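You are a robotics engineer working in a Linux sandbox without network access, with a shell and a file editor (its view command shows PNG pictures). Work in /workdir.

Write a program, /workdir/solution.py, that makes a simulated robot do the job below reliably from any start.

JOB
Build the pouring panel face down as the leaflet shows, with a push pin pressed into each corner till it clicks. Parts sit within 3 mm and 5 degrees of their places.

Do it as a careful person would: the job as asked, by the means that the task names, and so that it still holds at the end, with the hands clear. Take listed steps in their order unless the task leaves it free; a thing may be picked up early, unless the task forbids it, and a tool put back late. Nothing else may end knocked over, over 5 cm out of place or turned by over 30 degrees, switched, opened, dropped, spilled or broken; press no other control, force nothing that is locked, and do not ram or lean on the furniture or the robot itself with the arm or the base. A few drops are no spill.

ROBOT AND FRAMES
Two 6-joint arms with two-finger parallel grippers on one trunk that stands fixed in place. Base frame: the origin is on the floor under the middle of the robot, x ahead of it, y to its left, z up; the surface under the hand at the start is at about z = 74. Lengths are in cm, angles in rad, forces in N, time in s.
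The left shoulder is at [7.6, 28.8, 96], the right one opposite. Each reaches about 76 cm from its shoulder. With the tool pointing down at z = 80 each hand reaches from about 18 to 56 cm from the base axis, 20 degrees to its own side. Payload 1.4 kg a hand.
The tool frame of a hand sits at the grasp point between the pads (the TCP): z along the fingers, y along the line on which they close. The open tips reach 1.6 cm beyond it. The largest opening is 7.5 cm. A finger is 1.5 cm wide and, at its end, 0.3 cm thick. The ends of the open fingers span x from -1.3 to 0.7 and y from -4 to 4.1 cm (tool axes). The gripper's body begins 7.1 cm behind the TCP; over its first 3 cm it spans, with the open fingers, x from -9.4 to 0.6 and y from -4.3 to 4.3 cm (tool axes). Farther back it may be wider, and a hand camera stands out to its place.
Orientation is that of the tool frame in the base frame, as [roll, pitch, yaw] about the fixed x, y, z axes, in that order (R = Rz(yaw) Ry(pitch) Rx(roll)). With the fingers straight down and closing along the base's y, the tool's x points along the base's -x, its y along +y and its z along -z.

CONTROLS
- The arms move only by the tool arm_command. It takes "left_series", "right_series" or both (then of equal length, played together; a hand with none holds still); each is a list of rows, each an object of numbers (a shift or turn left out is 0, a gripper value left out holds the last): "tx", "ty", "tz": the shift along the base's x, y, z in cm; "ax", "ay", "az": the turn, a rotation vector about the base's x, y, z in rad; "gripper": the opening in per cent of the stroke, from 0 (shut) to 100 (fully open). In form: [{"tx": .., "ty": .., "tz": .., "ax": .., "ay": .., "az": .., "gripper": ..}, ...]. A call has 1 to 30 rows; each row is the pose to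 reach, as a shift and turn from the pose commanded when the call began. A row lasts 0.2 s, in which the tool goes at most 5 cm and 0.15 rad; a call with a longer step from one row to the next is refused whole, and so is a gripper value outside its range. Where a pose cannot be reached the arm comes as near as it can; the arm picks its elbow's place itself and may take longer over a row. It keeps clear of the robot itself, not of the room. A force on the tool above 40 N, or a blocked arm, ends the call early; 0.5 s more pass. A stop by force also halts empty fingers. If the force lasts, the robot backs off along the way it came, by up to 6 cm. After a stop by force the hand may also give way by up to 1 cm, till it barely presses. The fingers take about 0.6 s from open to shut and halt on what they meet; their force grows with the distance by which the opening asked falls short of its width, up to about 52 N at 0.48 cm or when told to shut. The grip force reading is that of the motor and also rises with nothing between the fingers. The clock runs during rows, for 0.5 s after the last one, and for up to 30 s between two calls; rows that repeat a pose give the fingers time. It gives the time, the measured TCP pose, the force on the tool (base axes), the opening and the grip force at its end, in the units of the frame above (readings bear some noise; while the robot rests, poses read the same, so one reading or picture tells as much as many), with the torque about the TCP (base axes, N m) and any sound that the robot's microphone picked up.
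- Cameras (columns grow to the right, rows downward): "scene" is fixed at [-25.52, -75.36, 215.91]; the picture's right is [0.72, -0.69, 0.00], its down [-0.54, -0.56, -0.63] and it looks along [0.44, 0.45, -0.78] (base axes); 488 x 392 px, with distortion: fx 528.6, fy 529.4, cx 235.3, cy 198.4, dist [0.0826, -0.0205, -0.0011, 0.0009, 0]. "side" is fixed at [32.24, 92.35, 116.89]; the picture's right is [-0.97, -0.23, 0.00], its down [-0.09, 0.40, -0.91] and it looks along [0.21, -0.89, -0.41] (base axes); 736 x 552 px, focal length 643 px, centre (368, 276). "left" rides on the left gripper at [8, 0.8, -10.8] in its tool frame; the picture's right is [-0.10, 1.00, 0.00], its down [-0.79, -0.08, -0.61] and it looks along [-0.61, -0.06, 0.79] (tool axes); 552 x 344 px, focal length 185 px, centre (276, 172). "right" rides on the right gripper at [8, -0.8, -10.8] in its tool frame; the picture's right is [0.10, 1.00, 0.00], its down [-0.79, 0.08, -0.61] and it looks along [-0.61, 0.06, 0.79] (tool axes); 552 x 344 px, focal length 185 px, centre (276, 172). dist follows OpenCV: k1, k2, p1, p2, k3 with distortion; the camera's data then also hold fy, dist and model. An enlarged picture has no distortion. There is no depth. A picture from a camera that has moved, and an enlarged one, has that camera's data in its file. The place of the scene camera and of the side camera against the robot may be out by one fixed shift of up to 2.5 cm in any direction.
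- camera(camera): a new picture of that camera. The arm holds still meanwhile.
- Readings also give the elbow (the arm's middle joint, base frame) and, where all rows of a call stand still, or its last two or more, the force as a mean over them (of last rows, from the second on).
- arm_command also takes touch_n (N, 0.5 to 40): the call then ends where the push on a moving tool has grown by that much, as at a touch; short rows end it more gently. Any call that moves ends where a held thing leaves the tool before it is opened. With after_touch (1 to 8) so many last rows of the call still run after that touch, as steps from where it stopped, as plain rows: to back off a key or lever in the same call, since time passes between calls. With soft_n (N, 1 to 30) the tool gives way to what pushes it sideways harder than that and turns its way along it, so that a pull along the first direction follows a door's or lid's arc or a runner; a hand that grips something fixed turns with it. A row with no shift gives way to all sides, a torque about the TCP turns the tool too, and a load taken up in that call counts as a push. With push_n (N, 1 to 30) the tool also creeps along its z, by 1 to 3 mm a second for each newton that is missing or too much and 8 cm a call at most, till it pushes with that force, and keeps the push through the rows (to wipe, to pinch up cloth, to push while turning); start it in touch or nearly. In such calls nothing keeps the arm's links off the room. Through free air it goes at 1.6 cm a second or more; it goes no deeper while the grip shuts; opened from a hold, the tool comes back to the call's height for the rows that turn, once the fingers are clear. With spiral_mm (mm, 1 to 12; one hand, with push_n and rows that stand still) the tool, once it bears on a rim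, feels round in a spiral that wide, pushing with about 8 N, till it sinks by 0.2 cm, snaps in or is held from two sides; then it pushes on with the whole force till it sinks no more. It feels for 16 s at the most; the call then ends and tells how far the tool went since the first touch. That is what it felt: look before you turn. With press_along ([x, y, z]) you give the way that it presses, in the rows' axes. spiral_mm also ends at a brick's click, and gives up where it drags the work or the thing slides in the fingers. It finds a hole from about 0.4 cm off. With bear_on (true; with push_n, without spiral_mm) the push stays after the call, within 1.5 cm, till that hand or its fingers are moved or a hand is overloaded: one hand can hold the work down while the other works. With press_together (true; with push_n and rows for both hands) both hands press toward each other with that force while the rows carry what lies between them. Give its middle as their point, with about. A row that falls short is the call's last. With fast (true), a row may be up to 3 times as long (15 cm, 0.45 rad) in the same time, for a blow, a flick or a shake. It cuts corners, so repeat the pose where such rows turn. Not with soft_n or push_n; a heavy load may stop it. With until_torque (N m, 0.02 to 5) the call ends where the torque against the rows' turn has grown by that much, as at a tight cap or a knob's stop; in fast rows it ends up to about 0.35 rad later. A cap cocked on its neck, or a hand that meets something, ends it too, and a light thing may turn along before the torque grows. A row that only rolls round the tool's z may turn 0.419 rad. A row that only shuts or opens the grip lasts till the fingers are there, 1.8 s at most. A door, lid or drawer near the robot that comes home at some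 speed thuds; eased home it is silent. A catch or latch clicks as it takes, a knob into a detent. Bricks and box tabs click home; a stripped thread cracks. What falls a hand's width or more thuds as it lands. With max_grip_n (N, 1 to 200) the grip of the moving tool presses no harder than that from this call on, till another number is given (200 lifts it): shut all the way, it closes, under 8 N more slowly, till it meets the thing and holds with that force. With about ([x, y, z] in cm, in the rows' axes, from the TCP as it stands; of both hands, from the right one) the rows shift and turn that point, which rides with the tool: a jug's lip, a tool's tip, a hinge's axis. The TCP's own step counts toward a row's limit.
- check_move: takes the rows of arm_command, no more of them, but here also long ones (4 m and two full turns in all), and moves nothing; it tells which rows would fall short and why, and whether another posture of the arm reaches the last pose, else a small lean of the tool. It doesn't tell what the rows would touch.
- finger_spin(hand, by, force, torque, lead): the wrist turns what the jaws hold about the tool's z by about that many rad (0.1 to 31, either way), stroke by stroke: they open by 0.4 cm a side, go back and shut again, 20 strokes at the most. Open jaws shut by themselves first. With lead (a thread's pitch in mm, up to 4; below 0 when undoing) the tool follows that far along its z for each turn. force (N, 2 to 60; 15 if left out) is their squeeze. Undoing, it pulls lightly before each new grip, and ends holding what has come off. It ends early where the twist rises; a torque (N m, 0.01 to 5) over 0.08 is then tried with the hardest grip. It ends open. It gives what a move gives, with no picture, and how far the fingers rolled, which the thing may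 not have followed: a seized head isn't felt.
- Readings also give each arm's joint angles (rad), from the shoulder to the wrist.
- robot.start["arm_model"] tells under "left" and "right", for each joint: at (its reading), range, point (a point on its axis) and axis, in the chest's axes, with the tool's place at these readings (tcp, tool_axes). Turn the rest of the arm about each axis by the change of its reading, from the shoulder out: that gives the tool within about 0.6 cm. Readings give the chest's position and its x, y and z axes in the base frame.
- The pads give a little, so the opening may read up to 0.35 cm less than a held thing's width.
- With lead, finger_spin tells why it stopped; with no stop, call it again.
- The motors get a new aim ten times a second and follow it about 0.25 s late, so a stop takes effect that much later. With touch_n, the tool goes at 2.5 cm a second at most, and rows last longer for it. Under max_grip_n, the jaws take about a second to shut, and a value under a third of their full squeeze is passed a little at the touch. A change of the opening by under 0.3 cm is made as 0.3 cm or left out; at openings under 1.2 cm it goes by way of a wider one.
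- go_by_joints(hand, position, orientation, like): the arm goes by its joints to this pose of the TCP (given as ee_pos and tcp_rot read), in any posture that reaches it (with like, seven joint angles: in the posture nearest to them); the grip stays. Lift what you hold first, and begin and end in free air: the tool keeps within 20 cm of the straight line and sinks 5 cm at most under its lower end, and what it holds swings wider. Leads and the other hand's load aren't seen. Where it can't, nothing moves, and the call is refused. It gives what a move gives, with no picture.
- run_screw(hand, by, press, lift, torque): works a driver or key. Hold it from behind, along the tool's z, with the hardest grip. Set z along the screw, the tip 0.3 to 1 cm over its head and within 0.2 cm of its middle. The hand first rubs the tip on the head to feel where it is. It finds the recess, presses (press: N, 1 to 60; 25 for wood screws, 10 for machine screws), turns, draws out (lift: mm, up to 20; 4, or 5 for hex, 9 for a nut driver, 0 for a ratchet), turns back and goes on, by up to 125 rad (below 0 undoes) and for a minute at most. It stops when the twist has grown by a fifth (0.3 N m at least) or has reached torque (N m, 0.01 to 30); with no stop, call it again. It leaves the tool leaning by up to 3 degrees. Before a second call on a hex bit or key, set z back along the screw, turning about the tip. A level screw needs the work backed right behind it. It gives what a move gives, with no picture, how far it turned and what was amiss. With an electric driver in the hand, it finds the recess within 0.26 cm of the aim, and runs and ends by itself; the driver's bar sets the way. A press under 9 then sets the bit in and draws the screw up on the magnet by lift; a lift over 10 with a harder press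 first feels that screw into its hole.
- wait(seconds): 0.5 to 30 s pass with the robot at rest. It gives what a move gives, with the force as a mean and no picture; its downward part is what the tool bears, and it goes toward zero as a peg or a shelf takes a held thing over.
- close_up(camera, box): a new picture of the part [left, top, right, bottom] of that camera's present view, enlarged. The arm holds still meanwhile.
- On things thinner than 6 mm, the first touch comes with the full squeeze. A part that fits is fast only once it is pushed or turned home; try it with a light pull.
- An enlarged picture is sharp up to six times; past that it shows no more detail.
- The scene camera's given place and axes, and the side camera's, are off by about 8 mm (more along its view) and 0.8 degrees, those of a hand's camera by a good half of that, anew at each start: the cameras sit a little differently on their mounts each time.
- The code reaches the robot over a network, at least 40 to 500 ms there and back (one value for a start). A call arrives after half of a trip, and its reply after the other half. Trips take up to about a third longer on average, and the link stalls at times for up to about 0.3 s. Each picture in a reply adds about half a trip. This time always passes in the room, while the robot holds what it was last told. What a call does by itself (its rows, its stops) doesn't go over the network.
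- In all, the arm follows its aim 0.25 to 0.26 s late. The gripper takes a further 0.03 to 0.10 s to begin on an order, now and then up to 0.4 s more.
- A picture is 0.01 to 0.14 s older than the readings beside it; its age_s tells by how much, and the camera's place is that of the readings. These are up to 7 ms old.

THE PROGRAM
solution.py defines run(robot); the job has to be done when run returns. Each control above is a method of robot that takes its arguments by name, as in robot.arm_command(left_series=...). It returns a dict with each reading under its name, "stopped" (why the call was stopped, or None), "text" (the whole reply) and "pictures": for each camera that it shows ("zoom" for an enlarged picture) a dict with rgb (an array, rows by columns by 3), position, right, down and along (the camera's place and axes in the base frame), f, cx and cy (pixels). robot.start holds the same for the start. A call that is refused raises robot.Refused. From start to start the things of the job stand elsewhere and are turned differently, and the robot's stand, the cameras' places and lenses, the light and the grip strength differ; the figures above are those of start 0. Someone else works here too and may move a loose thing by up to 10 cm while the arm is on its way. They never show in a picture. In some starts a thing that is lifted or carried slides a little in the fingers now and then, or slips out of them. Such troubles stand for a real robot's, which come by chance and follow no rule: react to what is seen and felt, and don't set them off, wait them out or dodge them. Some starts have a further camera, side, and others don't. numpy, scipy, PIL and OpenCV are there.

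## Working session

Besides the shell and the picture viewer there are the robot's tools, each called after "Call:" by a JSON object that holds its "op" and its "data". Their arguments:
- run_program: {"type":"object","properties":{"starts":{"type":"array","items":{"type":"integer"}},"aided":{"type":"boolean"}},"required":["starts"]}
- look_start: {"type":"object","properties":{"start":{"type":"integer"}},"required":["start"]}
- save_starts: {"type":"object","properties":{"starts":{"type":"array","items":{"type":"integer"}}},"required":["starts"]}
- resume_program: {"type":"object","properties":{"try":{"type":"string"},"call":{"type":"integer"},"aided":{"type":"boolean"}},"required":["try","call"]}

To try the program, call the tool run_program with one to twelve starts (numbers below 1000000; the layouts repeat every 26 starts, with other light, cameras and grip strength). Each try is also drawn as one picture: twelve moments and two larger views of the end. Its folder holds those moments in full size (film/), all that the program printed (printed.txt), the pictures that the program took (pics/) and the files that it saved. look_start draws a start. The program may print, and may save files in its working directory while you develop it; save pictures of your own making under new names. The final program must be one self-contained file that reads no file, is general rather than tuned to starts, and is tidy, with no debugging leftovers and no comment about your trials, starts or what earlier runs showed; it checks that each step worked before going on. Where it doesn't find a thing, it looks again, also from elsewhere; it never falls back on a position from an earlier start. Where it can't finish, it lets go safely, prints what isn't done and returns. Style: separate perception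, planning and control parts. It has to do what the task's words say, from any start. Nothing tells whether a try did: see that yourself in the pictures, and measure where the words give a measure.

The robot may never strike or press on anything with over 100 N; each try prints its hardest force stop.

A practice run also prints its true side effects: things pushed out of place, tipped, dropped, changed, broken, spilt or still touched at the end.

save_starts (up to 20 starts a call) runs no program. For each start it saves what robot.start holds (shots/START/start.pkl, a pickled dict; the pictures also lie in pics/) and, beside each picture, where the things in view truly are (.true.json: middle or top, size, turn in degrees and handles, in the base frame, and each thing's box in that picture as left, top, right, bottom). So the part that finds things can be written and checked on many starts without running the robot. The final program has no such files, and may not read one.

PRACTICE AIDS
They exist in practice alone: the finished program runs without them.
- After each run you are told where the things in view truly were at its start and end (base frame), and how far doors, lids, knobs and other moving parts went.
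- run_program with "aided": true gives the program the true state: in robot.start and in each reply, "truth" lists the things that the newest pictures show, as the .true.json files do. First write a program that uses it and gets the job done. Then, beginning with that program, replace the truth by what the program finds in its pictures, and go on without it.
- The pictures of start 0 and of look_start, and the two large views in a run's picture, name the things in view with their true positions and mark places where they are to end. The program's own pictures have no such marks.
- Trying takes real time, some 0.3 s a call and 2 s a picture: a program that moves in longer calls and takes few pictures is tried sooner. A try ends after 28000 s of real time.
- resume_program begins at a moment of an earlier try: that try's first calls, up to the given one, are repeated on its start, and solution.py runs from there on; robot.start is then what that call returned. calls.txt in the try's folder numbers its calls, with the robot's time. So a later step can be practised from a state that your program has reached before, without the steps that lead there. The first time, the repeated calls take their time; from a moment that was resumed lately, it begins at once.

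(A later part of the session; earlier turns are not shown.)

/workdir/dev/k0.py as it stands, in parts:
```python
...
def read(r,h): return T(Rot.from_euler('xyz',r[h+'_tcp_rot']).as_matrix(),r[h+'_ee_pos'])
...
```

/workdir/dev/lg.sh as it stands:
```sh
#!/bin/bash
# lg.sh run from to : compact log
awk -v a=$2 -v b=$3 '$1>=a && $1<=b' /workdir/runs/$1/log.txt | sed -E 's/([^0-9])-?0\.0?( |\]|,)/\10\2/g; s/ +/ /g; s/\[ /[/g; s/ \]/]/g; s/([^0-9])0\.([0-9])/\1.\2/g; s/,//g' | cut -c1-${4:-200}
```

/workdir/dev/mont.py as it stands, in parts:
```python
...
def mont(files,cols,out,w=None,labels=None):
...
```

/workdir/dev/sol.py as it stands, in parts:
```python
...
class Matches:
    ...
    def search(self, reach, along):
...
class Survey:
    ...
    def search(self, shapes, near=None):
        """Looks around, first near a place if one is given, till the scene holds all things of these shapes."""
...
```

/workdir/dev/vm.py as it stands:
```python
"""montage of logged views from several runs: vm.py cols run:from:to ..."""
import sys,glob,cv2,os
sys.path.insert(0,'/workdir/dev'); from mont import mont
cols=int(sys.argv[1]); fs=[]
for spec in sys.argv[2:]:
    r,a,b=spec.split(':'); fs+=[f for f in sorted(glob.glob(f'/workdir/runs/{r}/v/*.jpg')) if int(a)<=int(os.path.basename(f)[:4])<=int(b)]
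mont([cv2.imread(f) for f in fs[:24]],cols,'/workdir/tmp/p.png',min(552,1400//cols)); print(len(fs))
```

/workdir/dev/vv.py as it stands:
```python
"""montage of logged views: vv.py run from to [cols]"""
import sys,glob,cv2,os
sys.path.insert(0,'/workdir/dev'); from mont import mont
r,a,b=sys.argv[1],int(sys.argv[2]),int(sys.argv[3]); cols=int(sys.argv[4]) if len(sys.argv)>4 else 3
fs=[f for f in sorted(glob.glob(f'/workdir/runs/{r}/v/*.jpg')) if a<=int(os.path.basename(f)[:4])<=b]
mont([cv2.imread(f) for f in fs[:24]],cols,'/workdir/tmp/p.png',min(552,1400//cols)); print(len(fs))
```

View /workdir/tmp/p.png

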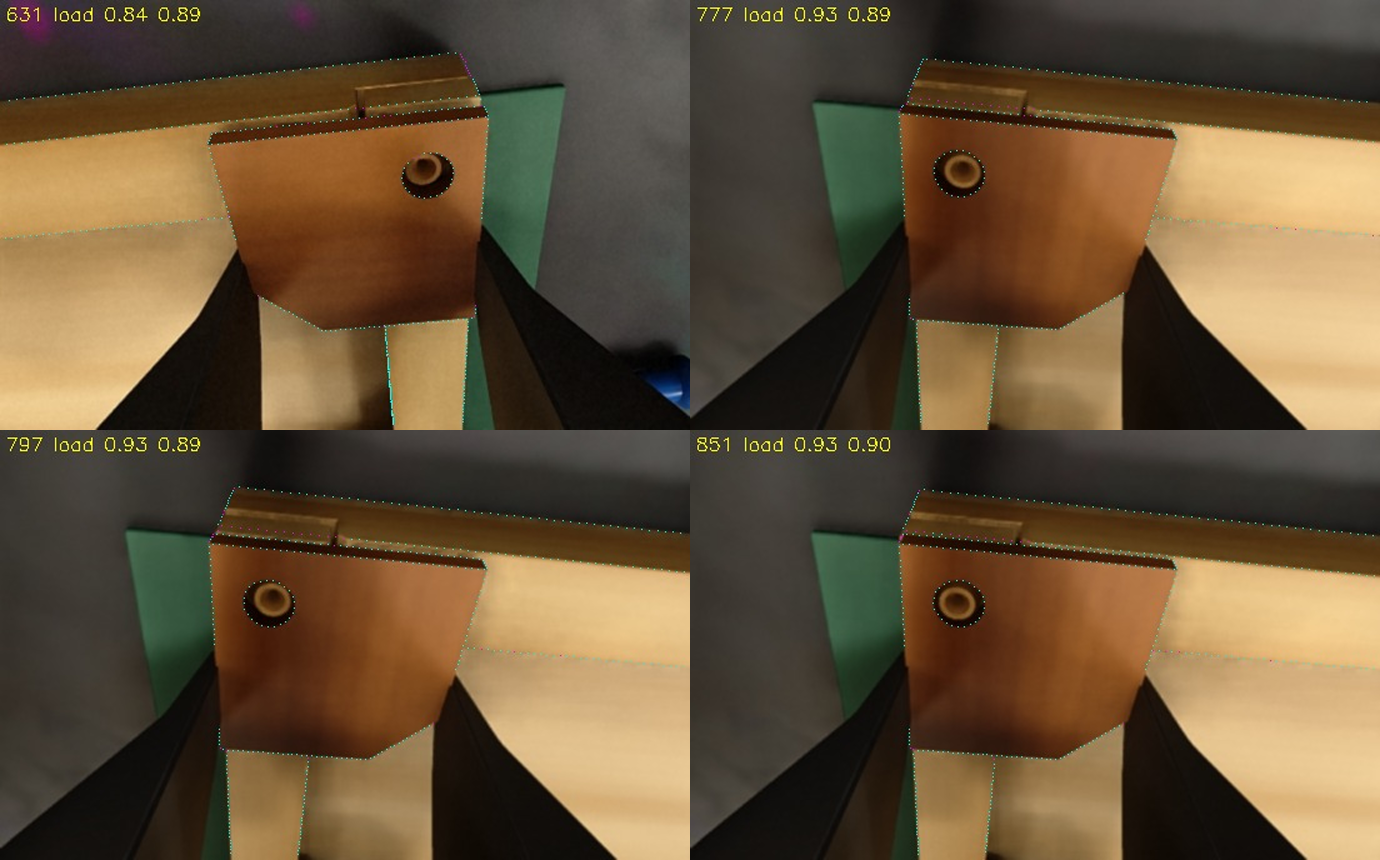

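```bash
cd /workdir; cat > tmp/bm.py <<'E'
import glob,re,sys
for d in sorted(glob.glob('runs/04[13]_*')):
    L=open(d+'/log.txt').read().split('\n'); out=[]; cur=None; grip=None
    for l in L:
        if ' grip ' in l and ' of 5.6' in l: grip=float(re.search(r'miss \[(.*?)\]',l).group(1).split()[2])
        if ' load ' in l and 'panel' not in l and cur is None: slip=re.search(r'slip \[(.*?)\]',l).group(1).split()
        m=re.search(r'mount corner block (\w+) cost (\S+)',l)
        if m: cur=dict(h=m.group(1)[0],c=m.group(2),seen=[],n=0,g=grip,slip=float(slip[2]))
        if cur:
            if 'entry' in l: cur['n']+=1
            if 'seen [[' in l: cur['seen'].append(eval(l.split('seen ')[1])[0][2])
            if 'inspect' in l or 'TROUBLE' in l:
                out.append(f"{cur['h']}{'N' if float(cur['c'])>1.2 else 'F'}{cur['n']} g{cur['g']:+.2f} s{cur['slip']:+.2f} z{min(cur['seen'],default=9):.2f}{'!' if 'TROUBLE' in l else ''}"); cur=None
    print(d[5:],' | '.join(out))
E
python3 tmp/bm.py
```

```text
041_start28 lF1 g+0.08 s+0.02 z0.09 | rF1 g-0.06 s+0.00 z0.14 | rN2 g+0.01 s+0.06 z0.21 | lN1 g-0.11 s+0.06 z0.21
041_start29 lF3 g-0.14 s-0.04 z0.07 | lF1 g-0.11 s+0.02 z0.34 | lN1 g-0.05 s+0.02 z0.16 | rN1 g-0.13 s-0.01 z0.37
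041_start31 lF1 g+0.01 s+0.03 z0.04 | lF2 g-0.11 s+0.03 z0.23 | rN1 g+0.00 s-0.04 z0.36 | lN1 g-0.09 s-0.07 z0.28
041_start36 lF1 g+0.11 s+0.01 z0.15 | rF1 g-0.14 s+0.03 z0.26 | rN1 g-0.03 s+0.02 z0.29 | lN3 g-0.38 s+0.00 z0.08
041_start37 lF1 g-0.07 s+0.06 z0.34 | lF2 g-0.14 s+0.02 z0.04 | lN1 g+0.07 s+0.03 z0.24 | rN5 g+0.01 s+0.02 z0.38! | lN3 g-0.10 s+0.02 z0.29
041_start38 lF1 g-0.07 s-0.00 z0.04 | rN1 g-0.00 s+0.02 z0.22 | lN1 g+0.06 s+0.01 z0.18 | lF2 g-0.39 s-0.16 z0.08
041_start40 rF1 g-0.01 s+0.03 z0.15 | lF2 g-0.12 s+0.02 z0.15 | lN1 g-0.11 s+0.03 z0.11 | rN1 g-0.03 s+0.03 z0.09
041_start41 rF1 g+0.04 s+0.03 z0.09 | lF2 g-0.17 s+0.04 z0.10 | lN2 g-0.16 s-0.05 z0.16 | rN1 g-0.02 s+0.03 z0.08
041_start45 lF1 g-0.06 s+0.05 z0.32 | lF1 g-0.09 s+0.03 z0.26 | lN3 g-0.08 s-0.02 z0.33 | rN5 g-0.11 s+0.02 z0.43! | lN1 g-0.03 s+0.03 z0.32
041_start58 lF2 g-0.29 s-0.01 z0.08 | lF1 g-0.17 s+0.07 z0.27 | rN1 g+0.20 s+0.03 z0.09 | lN1 g-0.09 s+0.06 z0.01
041_start69 lF1 g-0.06 s-0.00 z0.31 | rF1 g-0.13 s-0.22 z0.06 | lN2 g-0.15 s-0.01 z0.25 | lN1 g-0.05 s+0.00 z0.33
041_start72 
043_start78 lF2 g-0.14 s+0.05 z0.13 | rF1 g+0.03 s-0.01 z0.15 | lN1 g-0.12 s+0.03 z0.12 | rN1 g-0.18 s+0.01 z0.31
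043_start79 rF1 g-0.06 s+0.01 z0.09 | lF1 g-0.08 s+0.01 z0.34 | rN1 g+0.03 s+0.03 z0.23 | lN1 g-0.06 s+0.02 z0.29
043_start82 lF5 g-0.19 s+0.00 z9.00! | lF1 g-0.13 s+0.01 z0.04 | rF1 g-0.22 s-0.04 z0.09 | rN5 g-0.06 s+0.03 z0.40! | rN1 g+0.06 s-0.04 z0.34 | lN1 g-0.05 s+0.03 z0.07
043_start85 lF1 g-0.08 s+0.01 z0.12 | lF1 g+0.04 s+0.04 z0.15 | rN1 g+0.02 s-0.02 z0.09 | rN1 g+0.03 s-0.01 z0.30
043_start86 lF2 g-0.23 s+0.07 z0.10 | lF4 g+0.11 s+0.02 z0.08 | rN1 g-0.06 s+0.03 z0.21 | rN1 g+0.00 s+0.03 z0.16
043_start87 lF1 g-0.26 s-0.03 z0.07 | rF1 g-0.05 s-0.01 z0.22 | rN1 g+0.01 s+0.01 z0.15 | lN1 g-0.12 s-0.00 z0.26
043_start91 lF2 g-0.10 s+0.04 z0.38 | lF1 g-0.17 s+0.01 z0.07 | rN1 g-0.01 s+0.02 z0.30 | lN1 g+0.02 s-0.14 z0.15
043_start94 lF1 g-0.03 s+0.02 z0.25 | lF1 g-0.03 s-0.01 z0.30 | rN1 g-0.06 s+0.06 z0.27 | rN1 g-0.05 s+0.03 z0.07
043_start95 
043_start96 lF1 g-0.01 s+0.04 z0.15 | lF2 g-0.16 s+0.01 z0.38 | rN1 g-0.24 s-0.02 z0.30 | rN1 g-0.01 s+0.02 z0.21
043_start98 lF1 g-0.11 s+0.04 z0.30 | lF1 g-0.01 s+0.06 z0.09 | lN5 g-0.04 s-0.08 z0.56! | lN1 g-0.02 s+0.02 z0.32 | rN5 g-0.08 s+0.03 z0.42! | rN5 g-0.13 s+0.02 z0.55! | lN3 g-0.22 s-0.04 z0.09
043_start99 lF1 g-0.05 s-0.01 z0.10 | rF1 g-0.08 s+0.04 z0.16 | rN2 g+0.01 s+0.02 z0.30 | lN1 g-0.08 s+0.02 z0.23
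```

```bash
cd /workdir; dev/lg.sh 043_start82 360 445 150 | grep -v "edges\|look [1-9]\|confirm" | head -40; python3 - <<'E'
import sys,glob,cv2
sys.path.insert(0,'/workdir/dev'); from mont import mont
fs=[f for f in sorted(glob.glob(f'/workdir/runs/043_start82/v/*.jpg')) if 375<int(f.split('/')[-1][:4])<441][:6]
mont([cv2.imread(f) for f in fs],3,'/workdir/tmp/p.png',460)
E
```

```text
 365 grip 5.5 of 5.6 miss [-.11 -.17 -.19] z [-.02 .09 -1.] y [-.98 -.21 0]
 367 load .87/.87/.87 all .87 gap 5.5 slip [.02 -.02 0 0 0 0] 
 367 mount corner block left cost .3 from [29. 57. 80.] to [50. 22. 75.] relay False q [.24 .85 1.41 .86 1.44 -1.29]
 371 load .72/.72 all .81 gap 5.5 slip [.03 0 -.01 0 0 .01] panel [.02 -.05 -.04]
 374 load .83/.83 all .87 gap 5.5 slip [0 .01 0 0 0 0] panel [-.02 -.02 -.07]
 382 load .47/.73 all .79 gap 5.5 slip [.11 .01 -.08 0 -.05 0] panel [0 .03 .09]
 386 entry [[.06 .01 .85]] joint 1 way [-.43 .12 -1.] aside [0 -0 0]
 392 plunged [[.02 -.01 .53]]
 398 load .62/.63 all .74 gap 5.5 slip [.01 0 -.01 0 0 0] panel [.08 .07 .03]
 401 entry [[-.09 .01 .77]] joint 1 way [-.43 .11 -1.] aside [-.01 0 0]
 406 plunged [[-.05 .15 .56]]
 410 load .65/.66 all .74 gap 5.5 slip [.04 0 -.03 0 0 0] panel [-.05 -.04 0]
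 413 entry [[-.03 .07 .77]] joint 1 way [-.43 .11 -1.] aside [.02 .03 0]
 418 plunged [[0 .02 .61]]
 421 load .64/.56 all .74 gap 5.5 slip [.01 0 -.01 0 0 0] panel [.02 -.02 .01]
 425 entry [[.02 -.12 .67]] joint 1 way [-.43 .11 -1.] aside [.07 -.16 0]
 430 plunged [[-.08 -.14 .6]]
 433 load .66/.66 all .76 gap 5.5 slip [.01 0 -.01 0 0 0] panel [.01 0 -.03]
 435 entry [[-.08 -.05 .72]] joint 1 way [-.43 .11 -1.] aside [-.05 .01 0]
 440 plunged [[-.1 0 .62]]
 441 TROUBLE the corner block does not go on its dowel
 442 lay corner block left cost 2.8 from [49. 22. 82.] to [42. 12. 75.] relay True q [.49 .84 1.47 .8 1.5 -.4]
 444 load .67/.92 all .92 gap 5.5 slip [-.11 -.02 .1 0 .05 0] 
```

View /workdir/tmp/p.png

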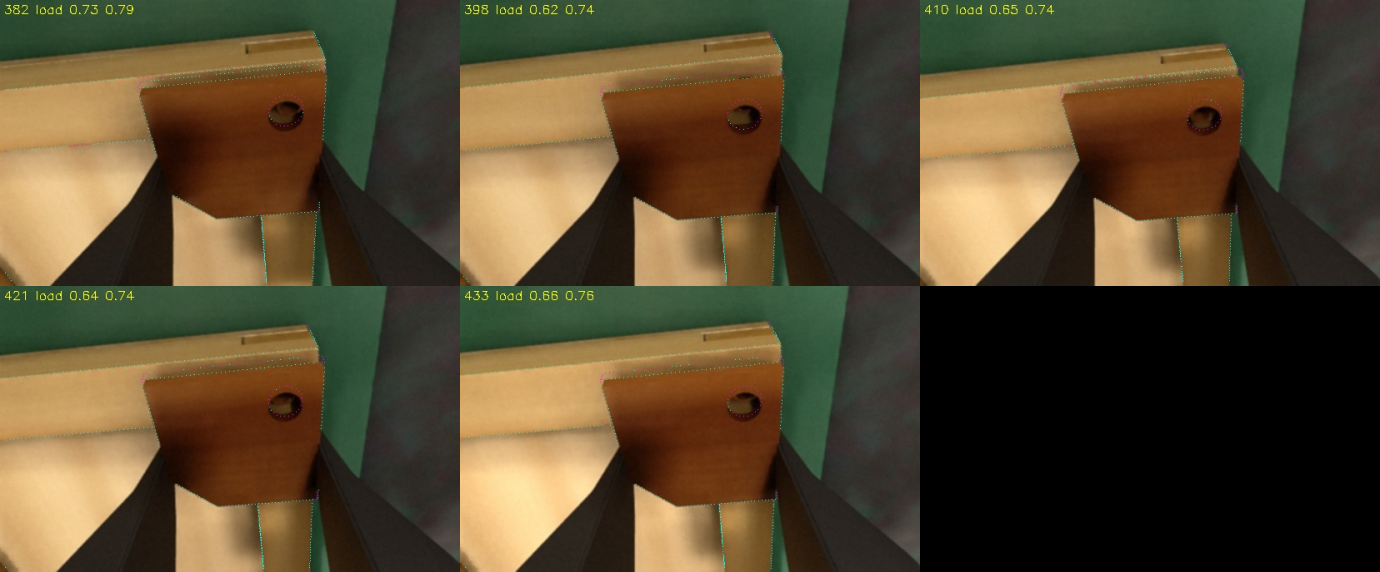

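```bash
cd /workdir; dev/lg.sh 043_start95 55 170 150 | grep look | head -8 ; ls runs/043_start95/v | awk '$1>"0055" && $1<"0080"' | tr '\n' ' '; python3 dev/vv.py 043_start95 58 76 4
```

```text
 65 look 0 left [49. 8. 98.] 1 0 3 2 1
 70 look 1 left [45. 5. 98.] 1 1 3 2 1
 77 look 2 left [32. -12. 93.] 1 2 4 4 1
 80 look 3 left [52. 35. 93.] 1 2 4 4 1
 84 look 4 right [59. -24. 95.] 1 2 4 4 1
 88 look 5 right [52. -33. 94.] 1 3 4 4 1
 93 look 6 left [48. 44. 97.] 1 3 4 4 1
 96 look 7 left [46. 39. 100.] 1 3 4 4 1
0055_024.jpg 0056_025.jpg 0057_026.jpg 0058_027.jpg 0059_028.jpg 0060_029.jpg 0061_030.jpg 0062_031.jpg 0063_032.jpg 0064_033.jpg 0065_034.jpg 0068_035.jpg 0069_036.jpg 0070_037.jpg 0073_038.jpg 0074_039.jpg 0075_040.jpg 0076_041.jpg 0077_042.jpg 15
```

View /workdir/tmp/p.png

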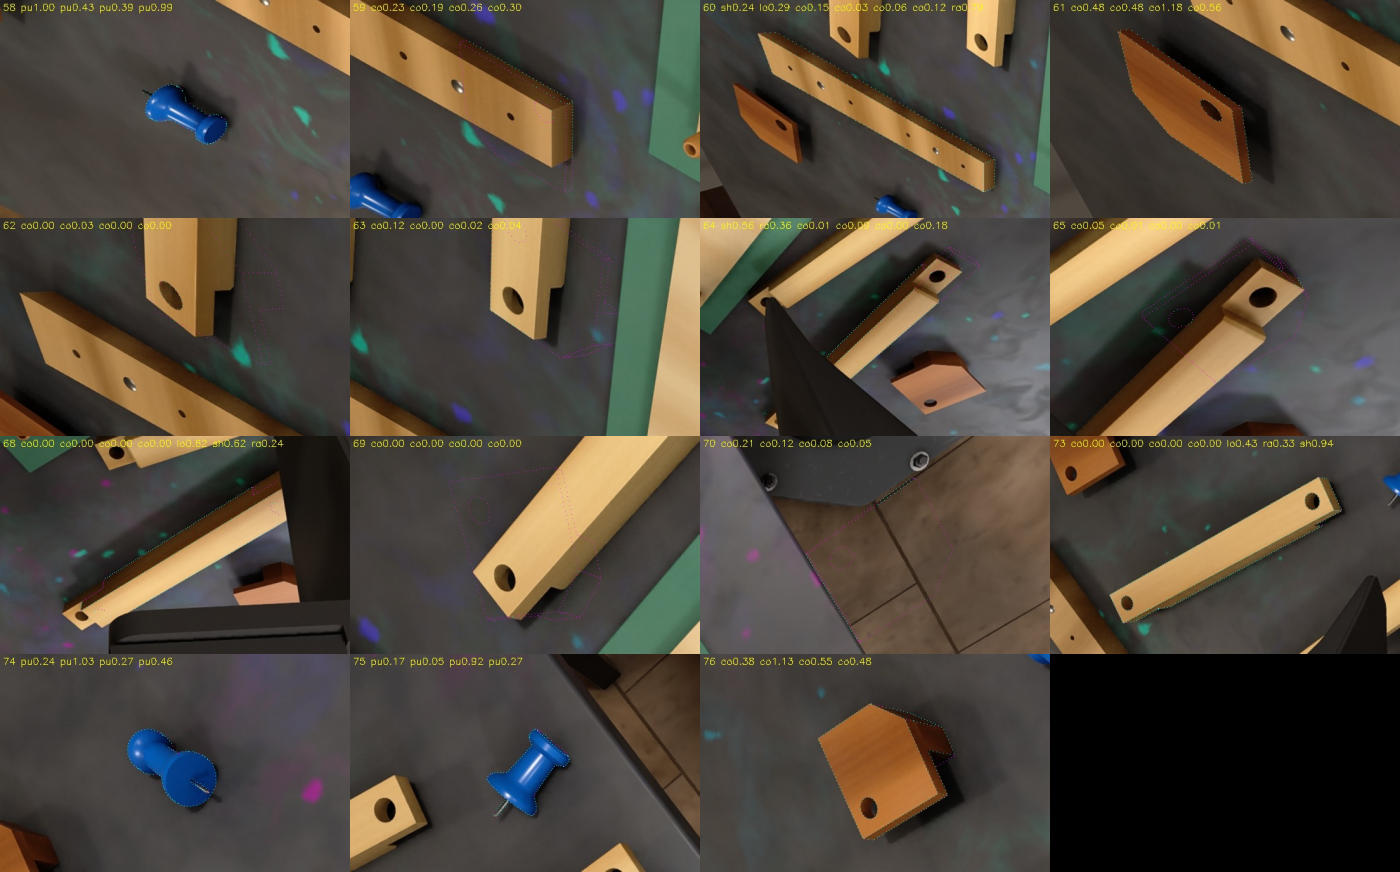

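```bash
cd /workdir; dev/lg.sh 043_start85 645 760 140 | grep -v "edges\|look [1-9]\|push [0-9]" | head -34; echo; dev/lg.sh 043_start87 545 625 140 | grep -v "edges\|look [1-9]" | head -24; echo; dev/lg.sh 043_start91 690 722 140 | head; echo;  dev/lg.sh 043_start78 440 505 140 | head -20; python3 dev/vm.py 5 043_start85:668:680 043_start87:583:590 043_start91:694:716 043_start78:480:498 043_start94:1:5
```

```text
 646 load .72/.70/.71 all .72 gap 1.91 slip [-.04 -.51 -.06 .07 0 -.16] 
 646 mount push pin right cost .2 from [53. 11. 79.] to [46. -1. 77.] relay False q [.7 .63 2.28 -.91 1.79 .44]
 649 load .62/.67 all .77 gap 1.91 slip [-.08 .01 .13 0 .01 .01] panel [-.21 -.23 0]
 652 load .58/.68 all .74 gap 1.91 slip [-.13 .02 .17 0 .01 0] panel [.02 .06 .05]
 662 entry [[.07 .03 1.5]] joint 1 way [-.28 -.24 -1.] aside [0 -0 0]
 668 plunged [[.14 .04 .95]]
 669 down [[.18 .05 .92]]
 670 load .62/.70 all .77 gap 1.91 slip [-.12 .03 .18 -.01 .01 .01] panel [-.12 -.06 -.03]
 670 seen [[.2 .06 .95]]
 675 inspect .50 all .72 off [[.03 .04 .75]] tilt [.13 .05]
 675 inspect .57 all .74 off [[.46 .19 .64]] tilt [.08 .04]
 675 TROUBLE a push pin does not sit right
 675 pick push pin left cost .2 from [47. -1. 79.] to [46. -1. 77.] relay False q [.9 .77 1.7 .15 2.52 .94]
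 678 confirm .98 moved [-.37 -.03 .15 .02 -.07 -.46]
 678 pick push pin left cost .2 from [46. -1. 79.] to [46. -1. 77.] relay False q [.9 .77 1.7 .15 2.52 .94]
 680 confirm .98 moved [.06 .04 .01 0 0 -.15]
 680 pick push pin left cost .2 from [47. -1. 79.] to [46. -1. 77.] relay False q [.9 .77 1.7 .15 2.52 .94]
 682 confirm .95 moved [-.04 .01 .01 0 0 -.01]
 684 confirm .79 moved [.03 -.01 -.09 0 .01 -.03]
 694 grip 1.87 of 2.0 miss [.04 .06 0] z [.81 -.29 -.51] y [.34 .94 0]
 696 load .85/.85/.85 all .85 gap 1.87 slip [-.03 -.08 .07 .02 0 -.02] 
 696 mount push pin left cost .2 from [46. -1. 84.] to [46. -1. 77.] relay False q [.9 .78 1.68 .19 2.54 .95]
 699 load .79/.79 all .83 gap 1.87 slip [-.03 0 .04 0 -.01 0] panel [.18 .14 -.01]
 702 load .78/.79 all .85 gap 1.87 slip [-.01 .01 .02 0 0 0] panel [-.02 .07 -.01]
 705 entry [[-.09 .04 1.38]] joint 1 way [-.25 .31 -1.] aside [0 -0 0]
 710 plunged [[.14 .16 .96]]
 712 down [[.15 .12 .88]]
 713 load .83/.83 all .88 gap 1.87 slip [-.03 .01 .05 0 -.02 0] panel [.05 .07 -.06]
 713 seen [[.14 .07 .92]]
 718 inspect .79 all .81 off [[.05 .05 .91]] tilt [-.01 -.02]
 718 press
 718 left q [.64 1.04 .94 .98 1.52 -.23] lean 10
 721 inspect .80 all .82 off [[.06 .04 .9]] tilt [-.01 -.02]
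 733 grip 1.78 [.01 .16 .78]

 550 entry [[-.3 .24 1.72] [-.3 .23 1.66]] joint 1 way [-.41 .18 -1.] aside [-.19 .24 0]
 555 plunged [[-.22 .18 1.53] [-.22 .12 1.38]]
 557 down [[-.03 .16 1.33] [-.03 .12 1.47]]
 559 load .50/.59 all .76 gap 2.31 slip [-.12 .04 -.02 0 0 -.01] panel [-.33 -.03 -.14]
 559 seen [[.37 .15 1.5] [.37 .1 1.74]]
 565 load .48/.65 all .76 gap 2.31 slip [.7 -.61 .38 .04 .09 .05] panel [.23 .06 .14]
 573 entry [[-.22 .02 1.76] [-.22 .06 1.76]] joint 1 way [-.41 .19 -1.] aside [-.14 0 0]
 577 plunged [[-.11 -.02 1.23] [-.11 -.03 1.17]]
 582 down [[-.02 .02 .04] [-.02 .04 .18]]
 584 load .73/.91 all .71 gap 2.31 slip [1.06 0 .54 0 .11 0] panel [-.09 .05 -.12]
 584 seen [[-.07 -.06 -.17] [-.15 -.01 -1.86]]
 589 inspect .63 all .76 off [[-.04 .02 0] [-.07 1.12 -.01]] tilt [0 0.]
 589 TROUBLE a short bar does not sit right
 589 pick short bar left cost 1.2 from [48. 19. 76.] to [48. 18. 75.] relay False q [.25 .92 1.37 .91 1.53 .25]
 591 confirm .91 moved [.18 -.11 .75 0 -.08 -.01]
 593 confirm .91 moved [.12 -.01 .08 .01 0 0]
 602 grip 2.34 of 2.4 miss [0 -.05 -.04] z [-.01 .01 -1.] y [-.05 1. .01]
 604 load .90/.90/.91 all .90 gap 2.34 slip [.05 .07 .09 0 0 0] 
 604 mount short bar left cost 1.1 from [47. 19. 81.] to [48. 18. 75.] relay False q [.26 .92 1.37 .91 1.53 .25]
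 607 load .86/.87 all .92 gap 2.34 slip [-.01 0 -.02 0 0 0] panel [.02 -.19 .03]
 613 load .89/.88 all .91 gap 2.34 slip [-.01 0 .05 0 0 0] panel [.05 .02 0]
 623 entry [[-.01 -.04 1.83] [-.01 -.03 1.85]] joint 1 way [-.44 .12 -1.] aside [0 -0 0]

 691 inspect .95 all .79 off [[.04 -.04 0]] tilt [0 -0]
 691 pick corner block left cost 2.9 from [35. -24. 75.] to [38. 27. 75.] relay False q [.3 .58 1.93 .8 2.11 1.9]
 694 confirm 1.16 moved [.1 -.09 .02 0 0 0]
 696 confirm 1.15 moved [-.06 .02 -.02 0 0 0]
 711 grip 0 of 5.6 miss [.19 -.27 .62] z [-.07 -.57 -.82] y [.99 -.13 0]
 712 TROUBLE the fingers have not got the corner block
 713 pick corner block left cost 5.0 from [35. -24. 75.] to [38. 27. 75.] relay False q [.3 .58 1.93 .8 2.11 1.9]
 715 confirm .23 moved [-.02 -.26 .03 0 0 3.14]
 715 TROUBLE a corner block is not where it was
 719 look 0 left [37. -1. 95.] 2 2 4 4 1

 443 entry [[.02 -.01 1.97] [.02 .01 1.97]] joint 1 way [-.33 -.22 -1.] aside [0 -0 0]
 446 plunged [[.1 .06 1.07] [.1 .02 .96]]
 449 down [[.09 .09 .77] [.09 .03 .74]]
 451 load .23/.36 all .69 gap 2.33 slip [.75 .14 .6 -.05 .15 .03] panel [-.06 .07 -.15]
 451 seen [[-.3 .33 1.59] [-.51 -.19 -1.08]]
 457 load .36/.62 all .61 gap 2.33 slip [.43 -.13 -.29 .04 .1 -.04] panel [-.01 -.4 .38]
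 474 entry [[.5 .1 1.76] [.49 0 1.98]] joint 1 way [-.32 -.23 -1.] aside [.2 -.04 0]
 478 plunged [[.6 .14 1.09] [.6 .07 1.24]]
 482 down [[.56 .12 .47] [.56 .11 .65]]
 484 load .29/.26 all .53 gap 2.33 slip [-.01 .06 -.13 0 0 .06] panel [-.04 .14 -.33]
 484 TROUBLE the short bar is not to be seen in the fingers
 485 lay short bar right cost 3.5 from [45. -5. 81.] to [45. 8. 75.] relay True q [.74 1.05 1.09 .65 1.4 -.37]
 487 load .25/.31 all .25 gap 2.33 slip [.08 -.15 .09 0 0 .03] 
 495 pick short bar left cost 1.0 from [45. 8. 76.] to [46. 19. 75.] relay False q [.25 .81 1.56 .75 1.57 .24]
 498 confirm .27 moved [.46 .07 -.1 0 0 0]
 498 TROUBLE a short bar is not where it was
 503 edges [(.64 [43.0 2.0] 62)]
 504 look 0 left [40. 2. 99.] 2 2 4 4 1
 504 pick short bar left cost 1.0 from [43. 3. 76.] to [46. 19. 75.] relay False q [.25 .81 1.56 .75 1.57 .24]
15
```

View /workdir/tmp/p.png

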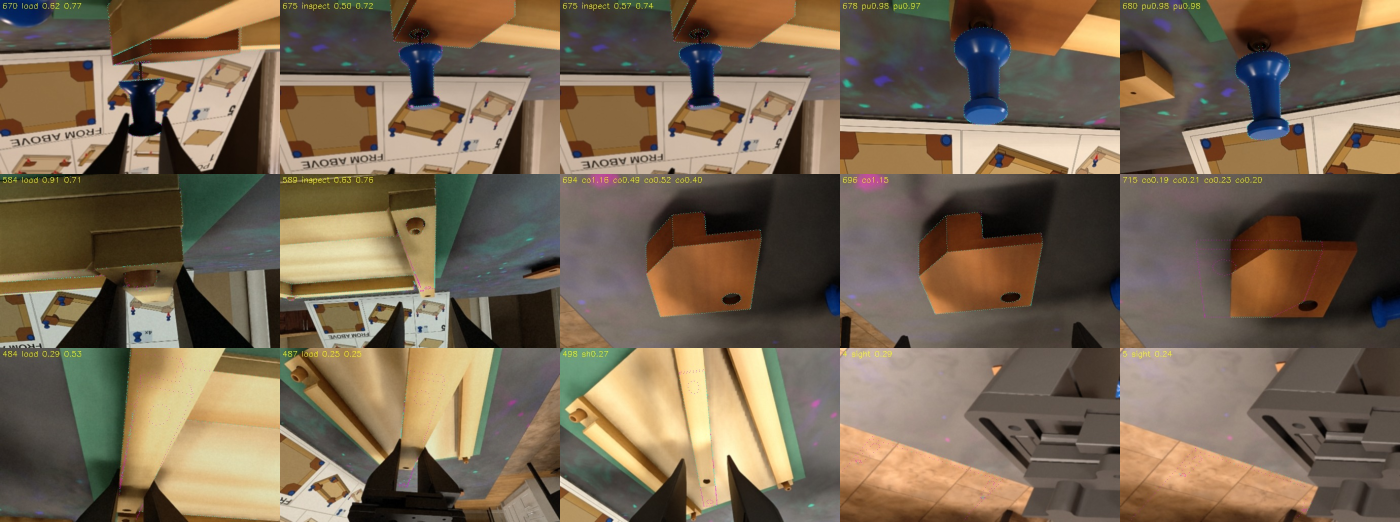

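```bash
cd /workdir; wc -l src/*.py; cat src/d_find.py
```

```text
   136 src/a_base.py
   397 src/b_shapes.py
   290 src/c_fit.py
   272 src/d_find.py
   162 src/e_kinematics.py
   506 src/f_plan.py
   200 src/g_control.py
   186 src/h_survey.py
   306 src/i_skills.py
   178 src/j_job.py
  2633 total


CELL = 0.3
TABLE_GREY = 90     # the brightness to which pictures of the table are brought
LIKELY = 0.62
EDGE_STEP = 0.5     # the change in the root of brightness, from cell to cell, that is half sure to be an edge

Lead = collections.namedtuple('Lead', 'promise shape place yaw')


def level_pose(shape, x=0, y=0, level=0, yaw=0):
    """A thing lying at rest."""
    return lying_pin(x, y, level, yaw) if shape is PIN else flat_pose(x, y, level, yaw)


# The other ways in which a part can come to lie.
ODD_RESTS = {shape: [rested(shape, rot_x(roll * DEG)) for roll in (90, -90, 180)] for shape in BARS}
ODD_RESTS[BLOCK] = [rested(BLOCK, turn(angle * DEG))
                    for turn, angle in ((rot_y, -29.7), (rot_x, 29.7), (rot_y, 90), (rot_x, -90), (rot_x, 180))]


def whiteness(rgb):
    return soft(rgb.min(-1), 1.3 * TABLE_GREY, 1.6 * TABLE_GREY) * soft(np.ptp(rgb, axis=-1) / (rgb.max(-1) + 1), 0.3, 0.2)


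def look_alikes(shape, things):
    """The things against which a shape does not stand out."""
    return [thing for thing in things if thing.shape is LEAFLET
            or (thing.shape is not MAT_SHAPE and (thing.shape is PIN) == (shape is PIN))]


def colour_map(view, shape, hiding, unknown):
    """How well each pixel suits a shape, or unknown where the hand or these things are; a block shows on pale wood."""
    rgb = view.image * view.gain
    suits = colour_kinds(rgb, view.gain)[..., BLUE if shape is PIN else WOOD]
    pale = [thing for thing in hiding if shape is BLOCK and thing.shape in (PANEL, *BARS)]
    if shape is LEAFLET:
        suits = np.maximum(suits, whiteness(rgb))
    elif pale:
        redness = (rgb[..., 0] - rgb[..., 1]) / np.maximum(rgb[..., 0] - rgb[..., 2], 10)
        suits = np.where(view.cover(pale, 1), suits * soft(redness, 0.42, 0.56), suits)
    hidden = view.cover(view.camera.bodies() + [thing for thing in hiding if thing not in pale], 1)
    return np.float32(np.where(hidden, unknown, suits))


@functools.lru_cache(maxsize=None)
def stencils(shape):
    """For a range of turns: the shape's footprint less a band around it; of the leaflet, only the front foot."""
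    turns = {PIN: range(0, 180, 45), BLOCK: range(0, 90, 10), LEAFLET: range(-36, 37, 3)}.get(shape, range(-90, 90, 4))
    corners = carry(level_pose(shape), np.vstack([c for c in shape.corners if np.ptp(c[:, 0]) > 0.3]))
    back = 2.4 if shape is LEAFLET else np.inf
    corners[:, 0] = np.minimum(corners[:, 0], back)
    found = []
    for yaw in np.array(turns) * DEG:
        outline = (corners @ rot_z(yaw).T)[:, 1::-1] / CELL
        half = np.ceil(np.abs(outline).max(0) + 2.2 / CELL).astype(int)
        inside = np.zeros(2 * half[::-1] + 1, np.uint8)
        cv2.fillConvexPoly(inside, cv2.convexHull(np.int32((outline + half) * 8)), 1, shift=3)
        away = cv2.distanceTransform(1 - inside, cv2.DIST_L2, 3) * CELL
        x, y = (np.indices(inside.shape) - half[::-1, None, None]) * CELL
        core = cv2.erode(inside, np.ones((3, 3)))
        band = (away > 0.6) & (away < 1.9) & (x * np.cos(yaw) + y * np.sin(yaw) < back)
        found.append((yaw, np.float32(core / core.sum() - band / band.sum())))
    return found


class Chart:
    """A picture redrawn as a map, as if all that it shows lay at one level."""

    def __init__(self, view, level):
        self.view = view
        xs, ys = np.arange(12, 92, CELL), np.arange(-65, 80, CELL)
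        self.places = np.stack(np.meshgrid(xs, ys, [level], indexing='ij'), -1)[:, :, 0]
        self.pixels, depth = view.project(self.places)
        steep = angle_between(view.camera.pose[:3, 3] - self.places, UP) < 66 * DEG
        self.shown = view.inside(self.pixels, 2) & (depth > 2) & steep
        self.rgb = view.colours(self.pixels)

    def redrawn(self, picture, unknown=0):
        return np.where(self.shown, cv2.remap(picture, np.float32(self.pixels), None, cv2.INTER_LINEAR), unknown)

    def table_colour(self):
        """The table is the commonest of the dull colours below the camera."""
        hand = self.redrawn(self.view.cover(self.view.camera.bodies(), 1), 1)
        rgb = self.rgb[(hand == 0) & (self.places[..., 0] > 25)]
        vivid = np.ptp(rgb, axis=1) / (rgb.sum(1) + 20)
        return np.median(rgb[vivid < np.quantile(vivid, 0.4)], axis=0)

    def leads(self, shape, scores, least):
        """The peaks in a map of scores for each of the shape's stencils, best first."""
        best, turns = np.max(scores, 0), np.argmax(scores, 0)
        peaks = np.argwhere((best > least) & (best == cv2.dilate(best, np.ones((15, 15)))))
        found = [Lead(best[k, n], shape, self.places[k, n], stencils(shape)[turns[k, n]][0]) for k, n in peaks]
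        return sorted(found, key=lambda lead: -lead.promise)

    def by_colour(self, shape, hiding, least=0.52):
        """Where the map has a patch of the shape's colour and size."""
        suits = self.redrawn(colour_map(self.view, shape, hiding, 0.35), 0.35)
        return self.leads(shape, [cv2.filter2D(suits, -1, stencil) for _, stencil in stencils(shape)], least)

    def by_edges(self, bar, things, ground):
        """Where edges that none of the things accounts for run like the sides of a bar, on one thing as the ground."""
        known = self.view.cover(self.view.camera.bodies())
        columns, rows = Matches(self.view, things, things, 0, 2).pixels.round().astype(int).T
        known[rows, columns] = 1
        fresh = self.redrawn(cv2.dilate(known, np.ones((5, 5))), 1) == 0
        along_x, along_y = np.gradient(np.sqrt(self.rgb), axis=(0, 1))
        slope = along_x + 1j * along_y
        heading = -fresh.astype(int) * (slope ** 2).sum(-1) / ((np.abs(slope) ** 2).sum(-1) + EDGE_STEP ** 2)
        on_ground = self.redrawn(self.view.cover([ground], 20)) > 0
        scores = []
        for yaw, stencil in stencils(bar):
            rim = cv2.dilate(np.float32(stencil > 0), np.ones((3, 3))) - (stencil > 0)
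            runs = np.float32(np.maximum((heading * np.exp(-2j * yaw)).real, 0))
            scores.append(cv2.filter2D(runs, -1, rim / rim.sum()) * on_ground)
        return self.leads(bar, scores, 0.3)


def overlay(view, bodies, things, slack):
    """Shifts each body on its level to where its outline best covers its colour; tells how well each does."""
    small = view.shrunk(3)
    suits = colour_map(small, bodies[0].shape, look_alikes(bodies[0].shape, things), 0.5)
    scores = []
    for body in bodies:
        pixel, depth = small.project(body.middle)
        scale = small.focal / max(depth, 8)
        inside = small.cover([body])
        band = cv2.dilate(inside, np.ones((2 * int(0.3 * scale) + 3,) * 2)) - inside
        pad = int(slack * scale) + 1
        stencil = np.float32(inside / max(inside.sum(), 1) - band / max(band.sum(), 1))
        score = cv2.matchTemplate(np.pad(suits, pad, constant_values=0.5), stencil, cv2.TM_CCORR)
        _, best, _, shift = cv2.minMaxLoc(score)
        body.pose = shifted(body.pose, small.on_level(pixel + shift - pad, body.middle[2]) - body.middle)
        scores.append(best)
    return np.array(scores)


def likeness(fit, body):
    """How well a fitted body explains the pictures, scaled to the contrast of its edges; holes count for a third."""
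    share, count = fit.support(body)
    holes = fit.holes & (fit.owner == fit.fitted.index(body))
    share = share if holes.sum() < 6 else (2 * share + fit.agree[holes].mean()) / 3
    return share * soft(count, 10, 30) * {PIN: 1.2, BLOCK: 1.2, RACK: 0.82}.get(body.shape, 1)


def guesses_at(lead, eye, things, rests):
    """Groups of near guesses at the thing behind a lead, one group for each way that it may lie and face."""
    shape, sight = lead.shape, eye + np.outer(np.linspace(0.8, 1.01, 40), lead.place - eye)
    floor = level_of(things, sight)
    k = np.argmax(sight[:, 2] < floor + 1.25)
    if shape is PIN:
        turns = np.arange(0, 360, 15).reshape(4, 6)
    else:
        turns = np.add.outer((0, 90, 180, 270), (-6, 0, 6)) if shape is BLOCK else [(-2, 0, 2)]
    return [[Body(shape, level_pose(shape, *sight[k, :2], floor[k], lead.yaw + turn * DEG) @ rest) for turn in group]
            for rest in rests for group in turns]


def uneven(body, things):
    """Whether there is a step in what lies under a body or right beside it."""
    away = carry(body.pose, body.shape.skin[::3]) - body.middle
    return np.ptp(level_of(things, body.middle + away + 0.4 * unit(away))) > 0.2


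def let_down(body, things, eye):
    """Moves a body along its line of sight, and tilts it, till it rests on what lies under it."""
    for _ in range(2):
        middle = body.middle
        away = carry(body.pose, body.shape.skin[::2]) - middle
        above = middle[2] + away[:, 2] - level_of(things, middle + away - 0.3 * unit(away))
        rows = np.c_[np.ones(len(away)), away[:, 1], -away[:, 0]]
        lift, *tilt = linprog((1, 0, 0), -rows, above, bounds=[(None, None), (-0.22, 0.22), (-0.22, 0.22)]).x
        moved = middle + lift * (middle - eye) / (middle - eye)[2]
        body.pose = make_pose(rot_of((*tilt, 0)), moved) @ shifted(body.pose, -middle)


def best_match(view, things, groups, slack, fresh=False):
    """Of groups of guesses at a thing that lies at rest, the likest one, fitted, and its likeness."""
    best, scores = [], []
    for group in groups:
        body = group[0]
        if len(group) > 1:
            overlay(view, group, things, slack)
            body = group[overlay(view, group, things, 0.6).argmax()]
        doubt = spread(0.25, 0.15, 0.12, 0.1) if body.shape is PIN else spread(0.5, 0.05, 0.12, 0.006)
        if body.shape is not PIN and uneven(body, things):
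            doubt = spread(0.5, 0.05, 0.3, 0.04)
            if fresh:
                let_down(body, things, view.camera.pose[:3, 3])
        fit = align([view], things + [body], {body: doubt}, 0.5 if body.shape in (PIN, BLOCK) else 1.8)
        best.append(body)
        scores.append(likeness(fit, body))
    DEBUG('match', view, [best[np.argmax(scores)]], things, [(b.shape.name, s) for b, s in zip(best, scores)])
    body = best[np.argmax(scores)]
    if body.shape is PIN:
        body.pose = rolled(body.pose, np.cross(UP, body.pose[:3, 2]))
    return body, max(scores)


def unhidden(view, body, things):
    """The share of a body that is in the picture with nothing before it."""
    points, eye = carry(body.pose, body.shape.skin[::4]), view.camera.pose[:3, 3]
    pixels, depth = view.project(points)
    others = view.camera.bodies() + [thing for thing in things if thing is not body]
    return np.mean(view.inside(pixels) & (depth > 2) & (cast_all(others, eye, points - eye)[0] > 0.93))


def examine(hand, scene, leads, coloured):
    """The likest thing behind some rival leads, from a close picture, and its likeness.

    Once the work has begun, a part may have fallen and lie in any way. The close picture's colours line the guesses
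    up only if the leads came by colour.
    """
    eye, lying = hand.camera().pose[:3, 3], scene.without(hand.load)

    def guesses(odd):
        groups = [group for lead in leads
                  for group in guesses_at(lead, eye, lying, ODD_RESTS.get(lead.shape, []) if odd else [np.eye(4)])]
        return groups if coloured else [group[1:2] for group in groups]

    usual, odd = guesses(False), guesses(True) * scene.surveyed()
    view = hand.look(np.vstack([group[0].corners() for group in usual + odd]), margin=1.5)
    slack = 1.5 if leads[0].shape in (PIN, BLOCK) else 4.0
    body, score = best_match(view, lying, usual, slack, fresh=True)
    if odd:
        other, rival = best_match(view, lying, odd, slack, fresh=True)
        body, score = (other, rival - 0.05) if rival - 0.05 > score else (body, score)
    apart = (all(thing.clearance(body.middle[None], 1.0) > 0.3 for thing in lying)
             and scene.room(carry(body.pose, body.shape.skin)) > -0.6)
    return body, score if apart and unhidden(view, body, scene.things) > 0.9 else min(score, LIKELY)


def scan(hand, scene):
    """Adds the things that the hand now sees to the scene; gives places that want another look."""
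    chart, unsure = Chart(hand.look(), TABLE_Z + 1.2), []

    def follow_up(leads, coloured):
        leads = sorted(leads, key=lambda lead: -lead.promise)
        while leads:
            promise, shape, place, yaw = leads[0]
            first = Body(shape, level_pose(shape, *place[:2], level_of(scene.without(hand.load), place[None])[0], yaw))
            rivals = [lead for lead in leads if (lead.shape is PIN) == (shape is PIN)
                      and first.clearance(np.array([[*lead.place[:2], first.middle[2]]]), 1.0) < 1.0]
            leads = [lead for lead in leads if not any(lead is rival for rival in rivals)]
            if unhidden(chart.view, first, scene.things) < 0.8:
                unsure.extend([place] * int(promise > 0.62))
                continue
            body, score = examine(hand, scene, list({lead.shape: lead for lead in reversed(rivals)}.values()), coloured)
            if score > (LIKELY if scene.missing(body.shape) else 0.85):
                scene.things.append(body)
            elif promise > 0.7 or score > 0.5:
                unsure.append(place)

    follow_up([lead for shape in (*PARTS, RACK) for lead in chart.by_colour(shape, look_alikes(shape, scene.things))], True)
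    for bar in BARS * scene.surveyed():
        if scene.missing(bar):
            DEBUG('log', f'  edges {[(round(float(l.promise), 2), l.place[:2].round().tolist(), round(l.yaw / DEG)) for l in chart.by_edges(bar, scene.things, scene.panel)[:4]]}')
            follow_up(chart.by_edges(bar, scene.things, scene.panel)[:3], False)
    return unsure


def find_leaflet(view, scene):
    """Finds the leaflet's front foot, then slides the leaflet along it till its sides fit."""
    for lead in Chart(view, TABLE_Z).by_colour(LEAFLET, [scene.panel], 0.6)[:4]:
        guesses = [Body(LEAFLET, flat_pose(*lead.place, lead.yaw) @ flat_pose(0, along, 0)) for along in range(-14, 15, 2)]
        fits = [align([view], scene.things + [body], {body: lying(1.0, 0.03)}, 1.5).support() for body in guesses]
        (share, _), leaflet = max(zip(fits, guesses), key=lambda pair: pair[0][0] * pair[0][1])
        board = view.cover([leaflet]) > view.cover(view.camera.bodies())
        DEBUG('match', view, [leaflet], scene.things, [('le', share), ('w', whiteness(view.image * view.gain)[board].mean())])
        if share > 0.6 and whiteness(view.image * view.gain)[board].mean() > 0.22:
            return leaflet
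    return None
```

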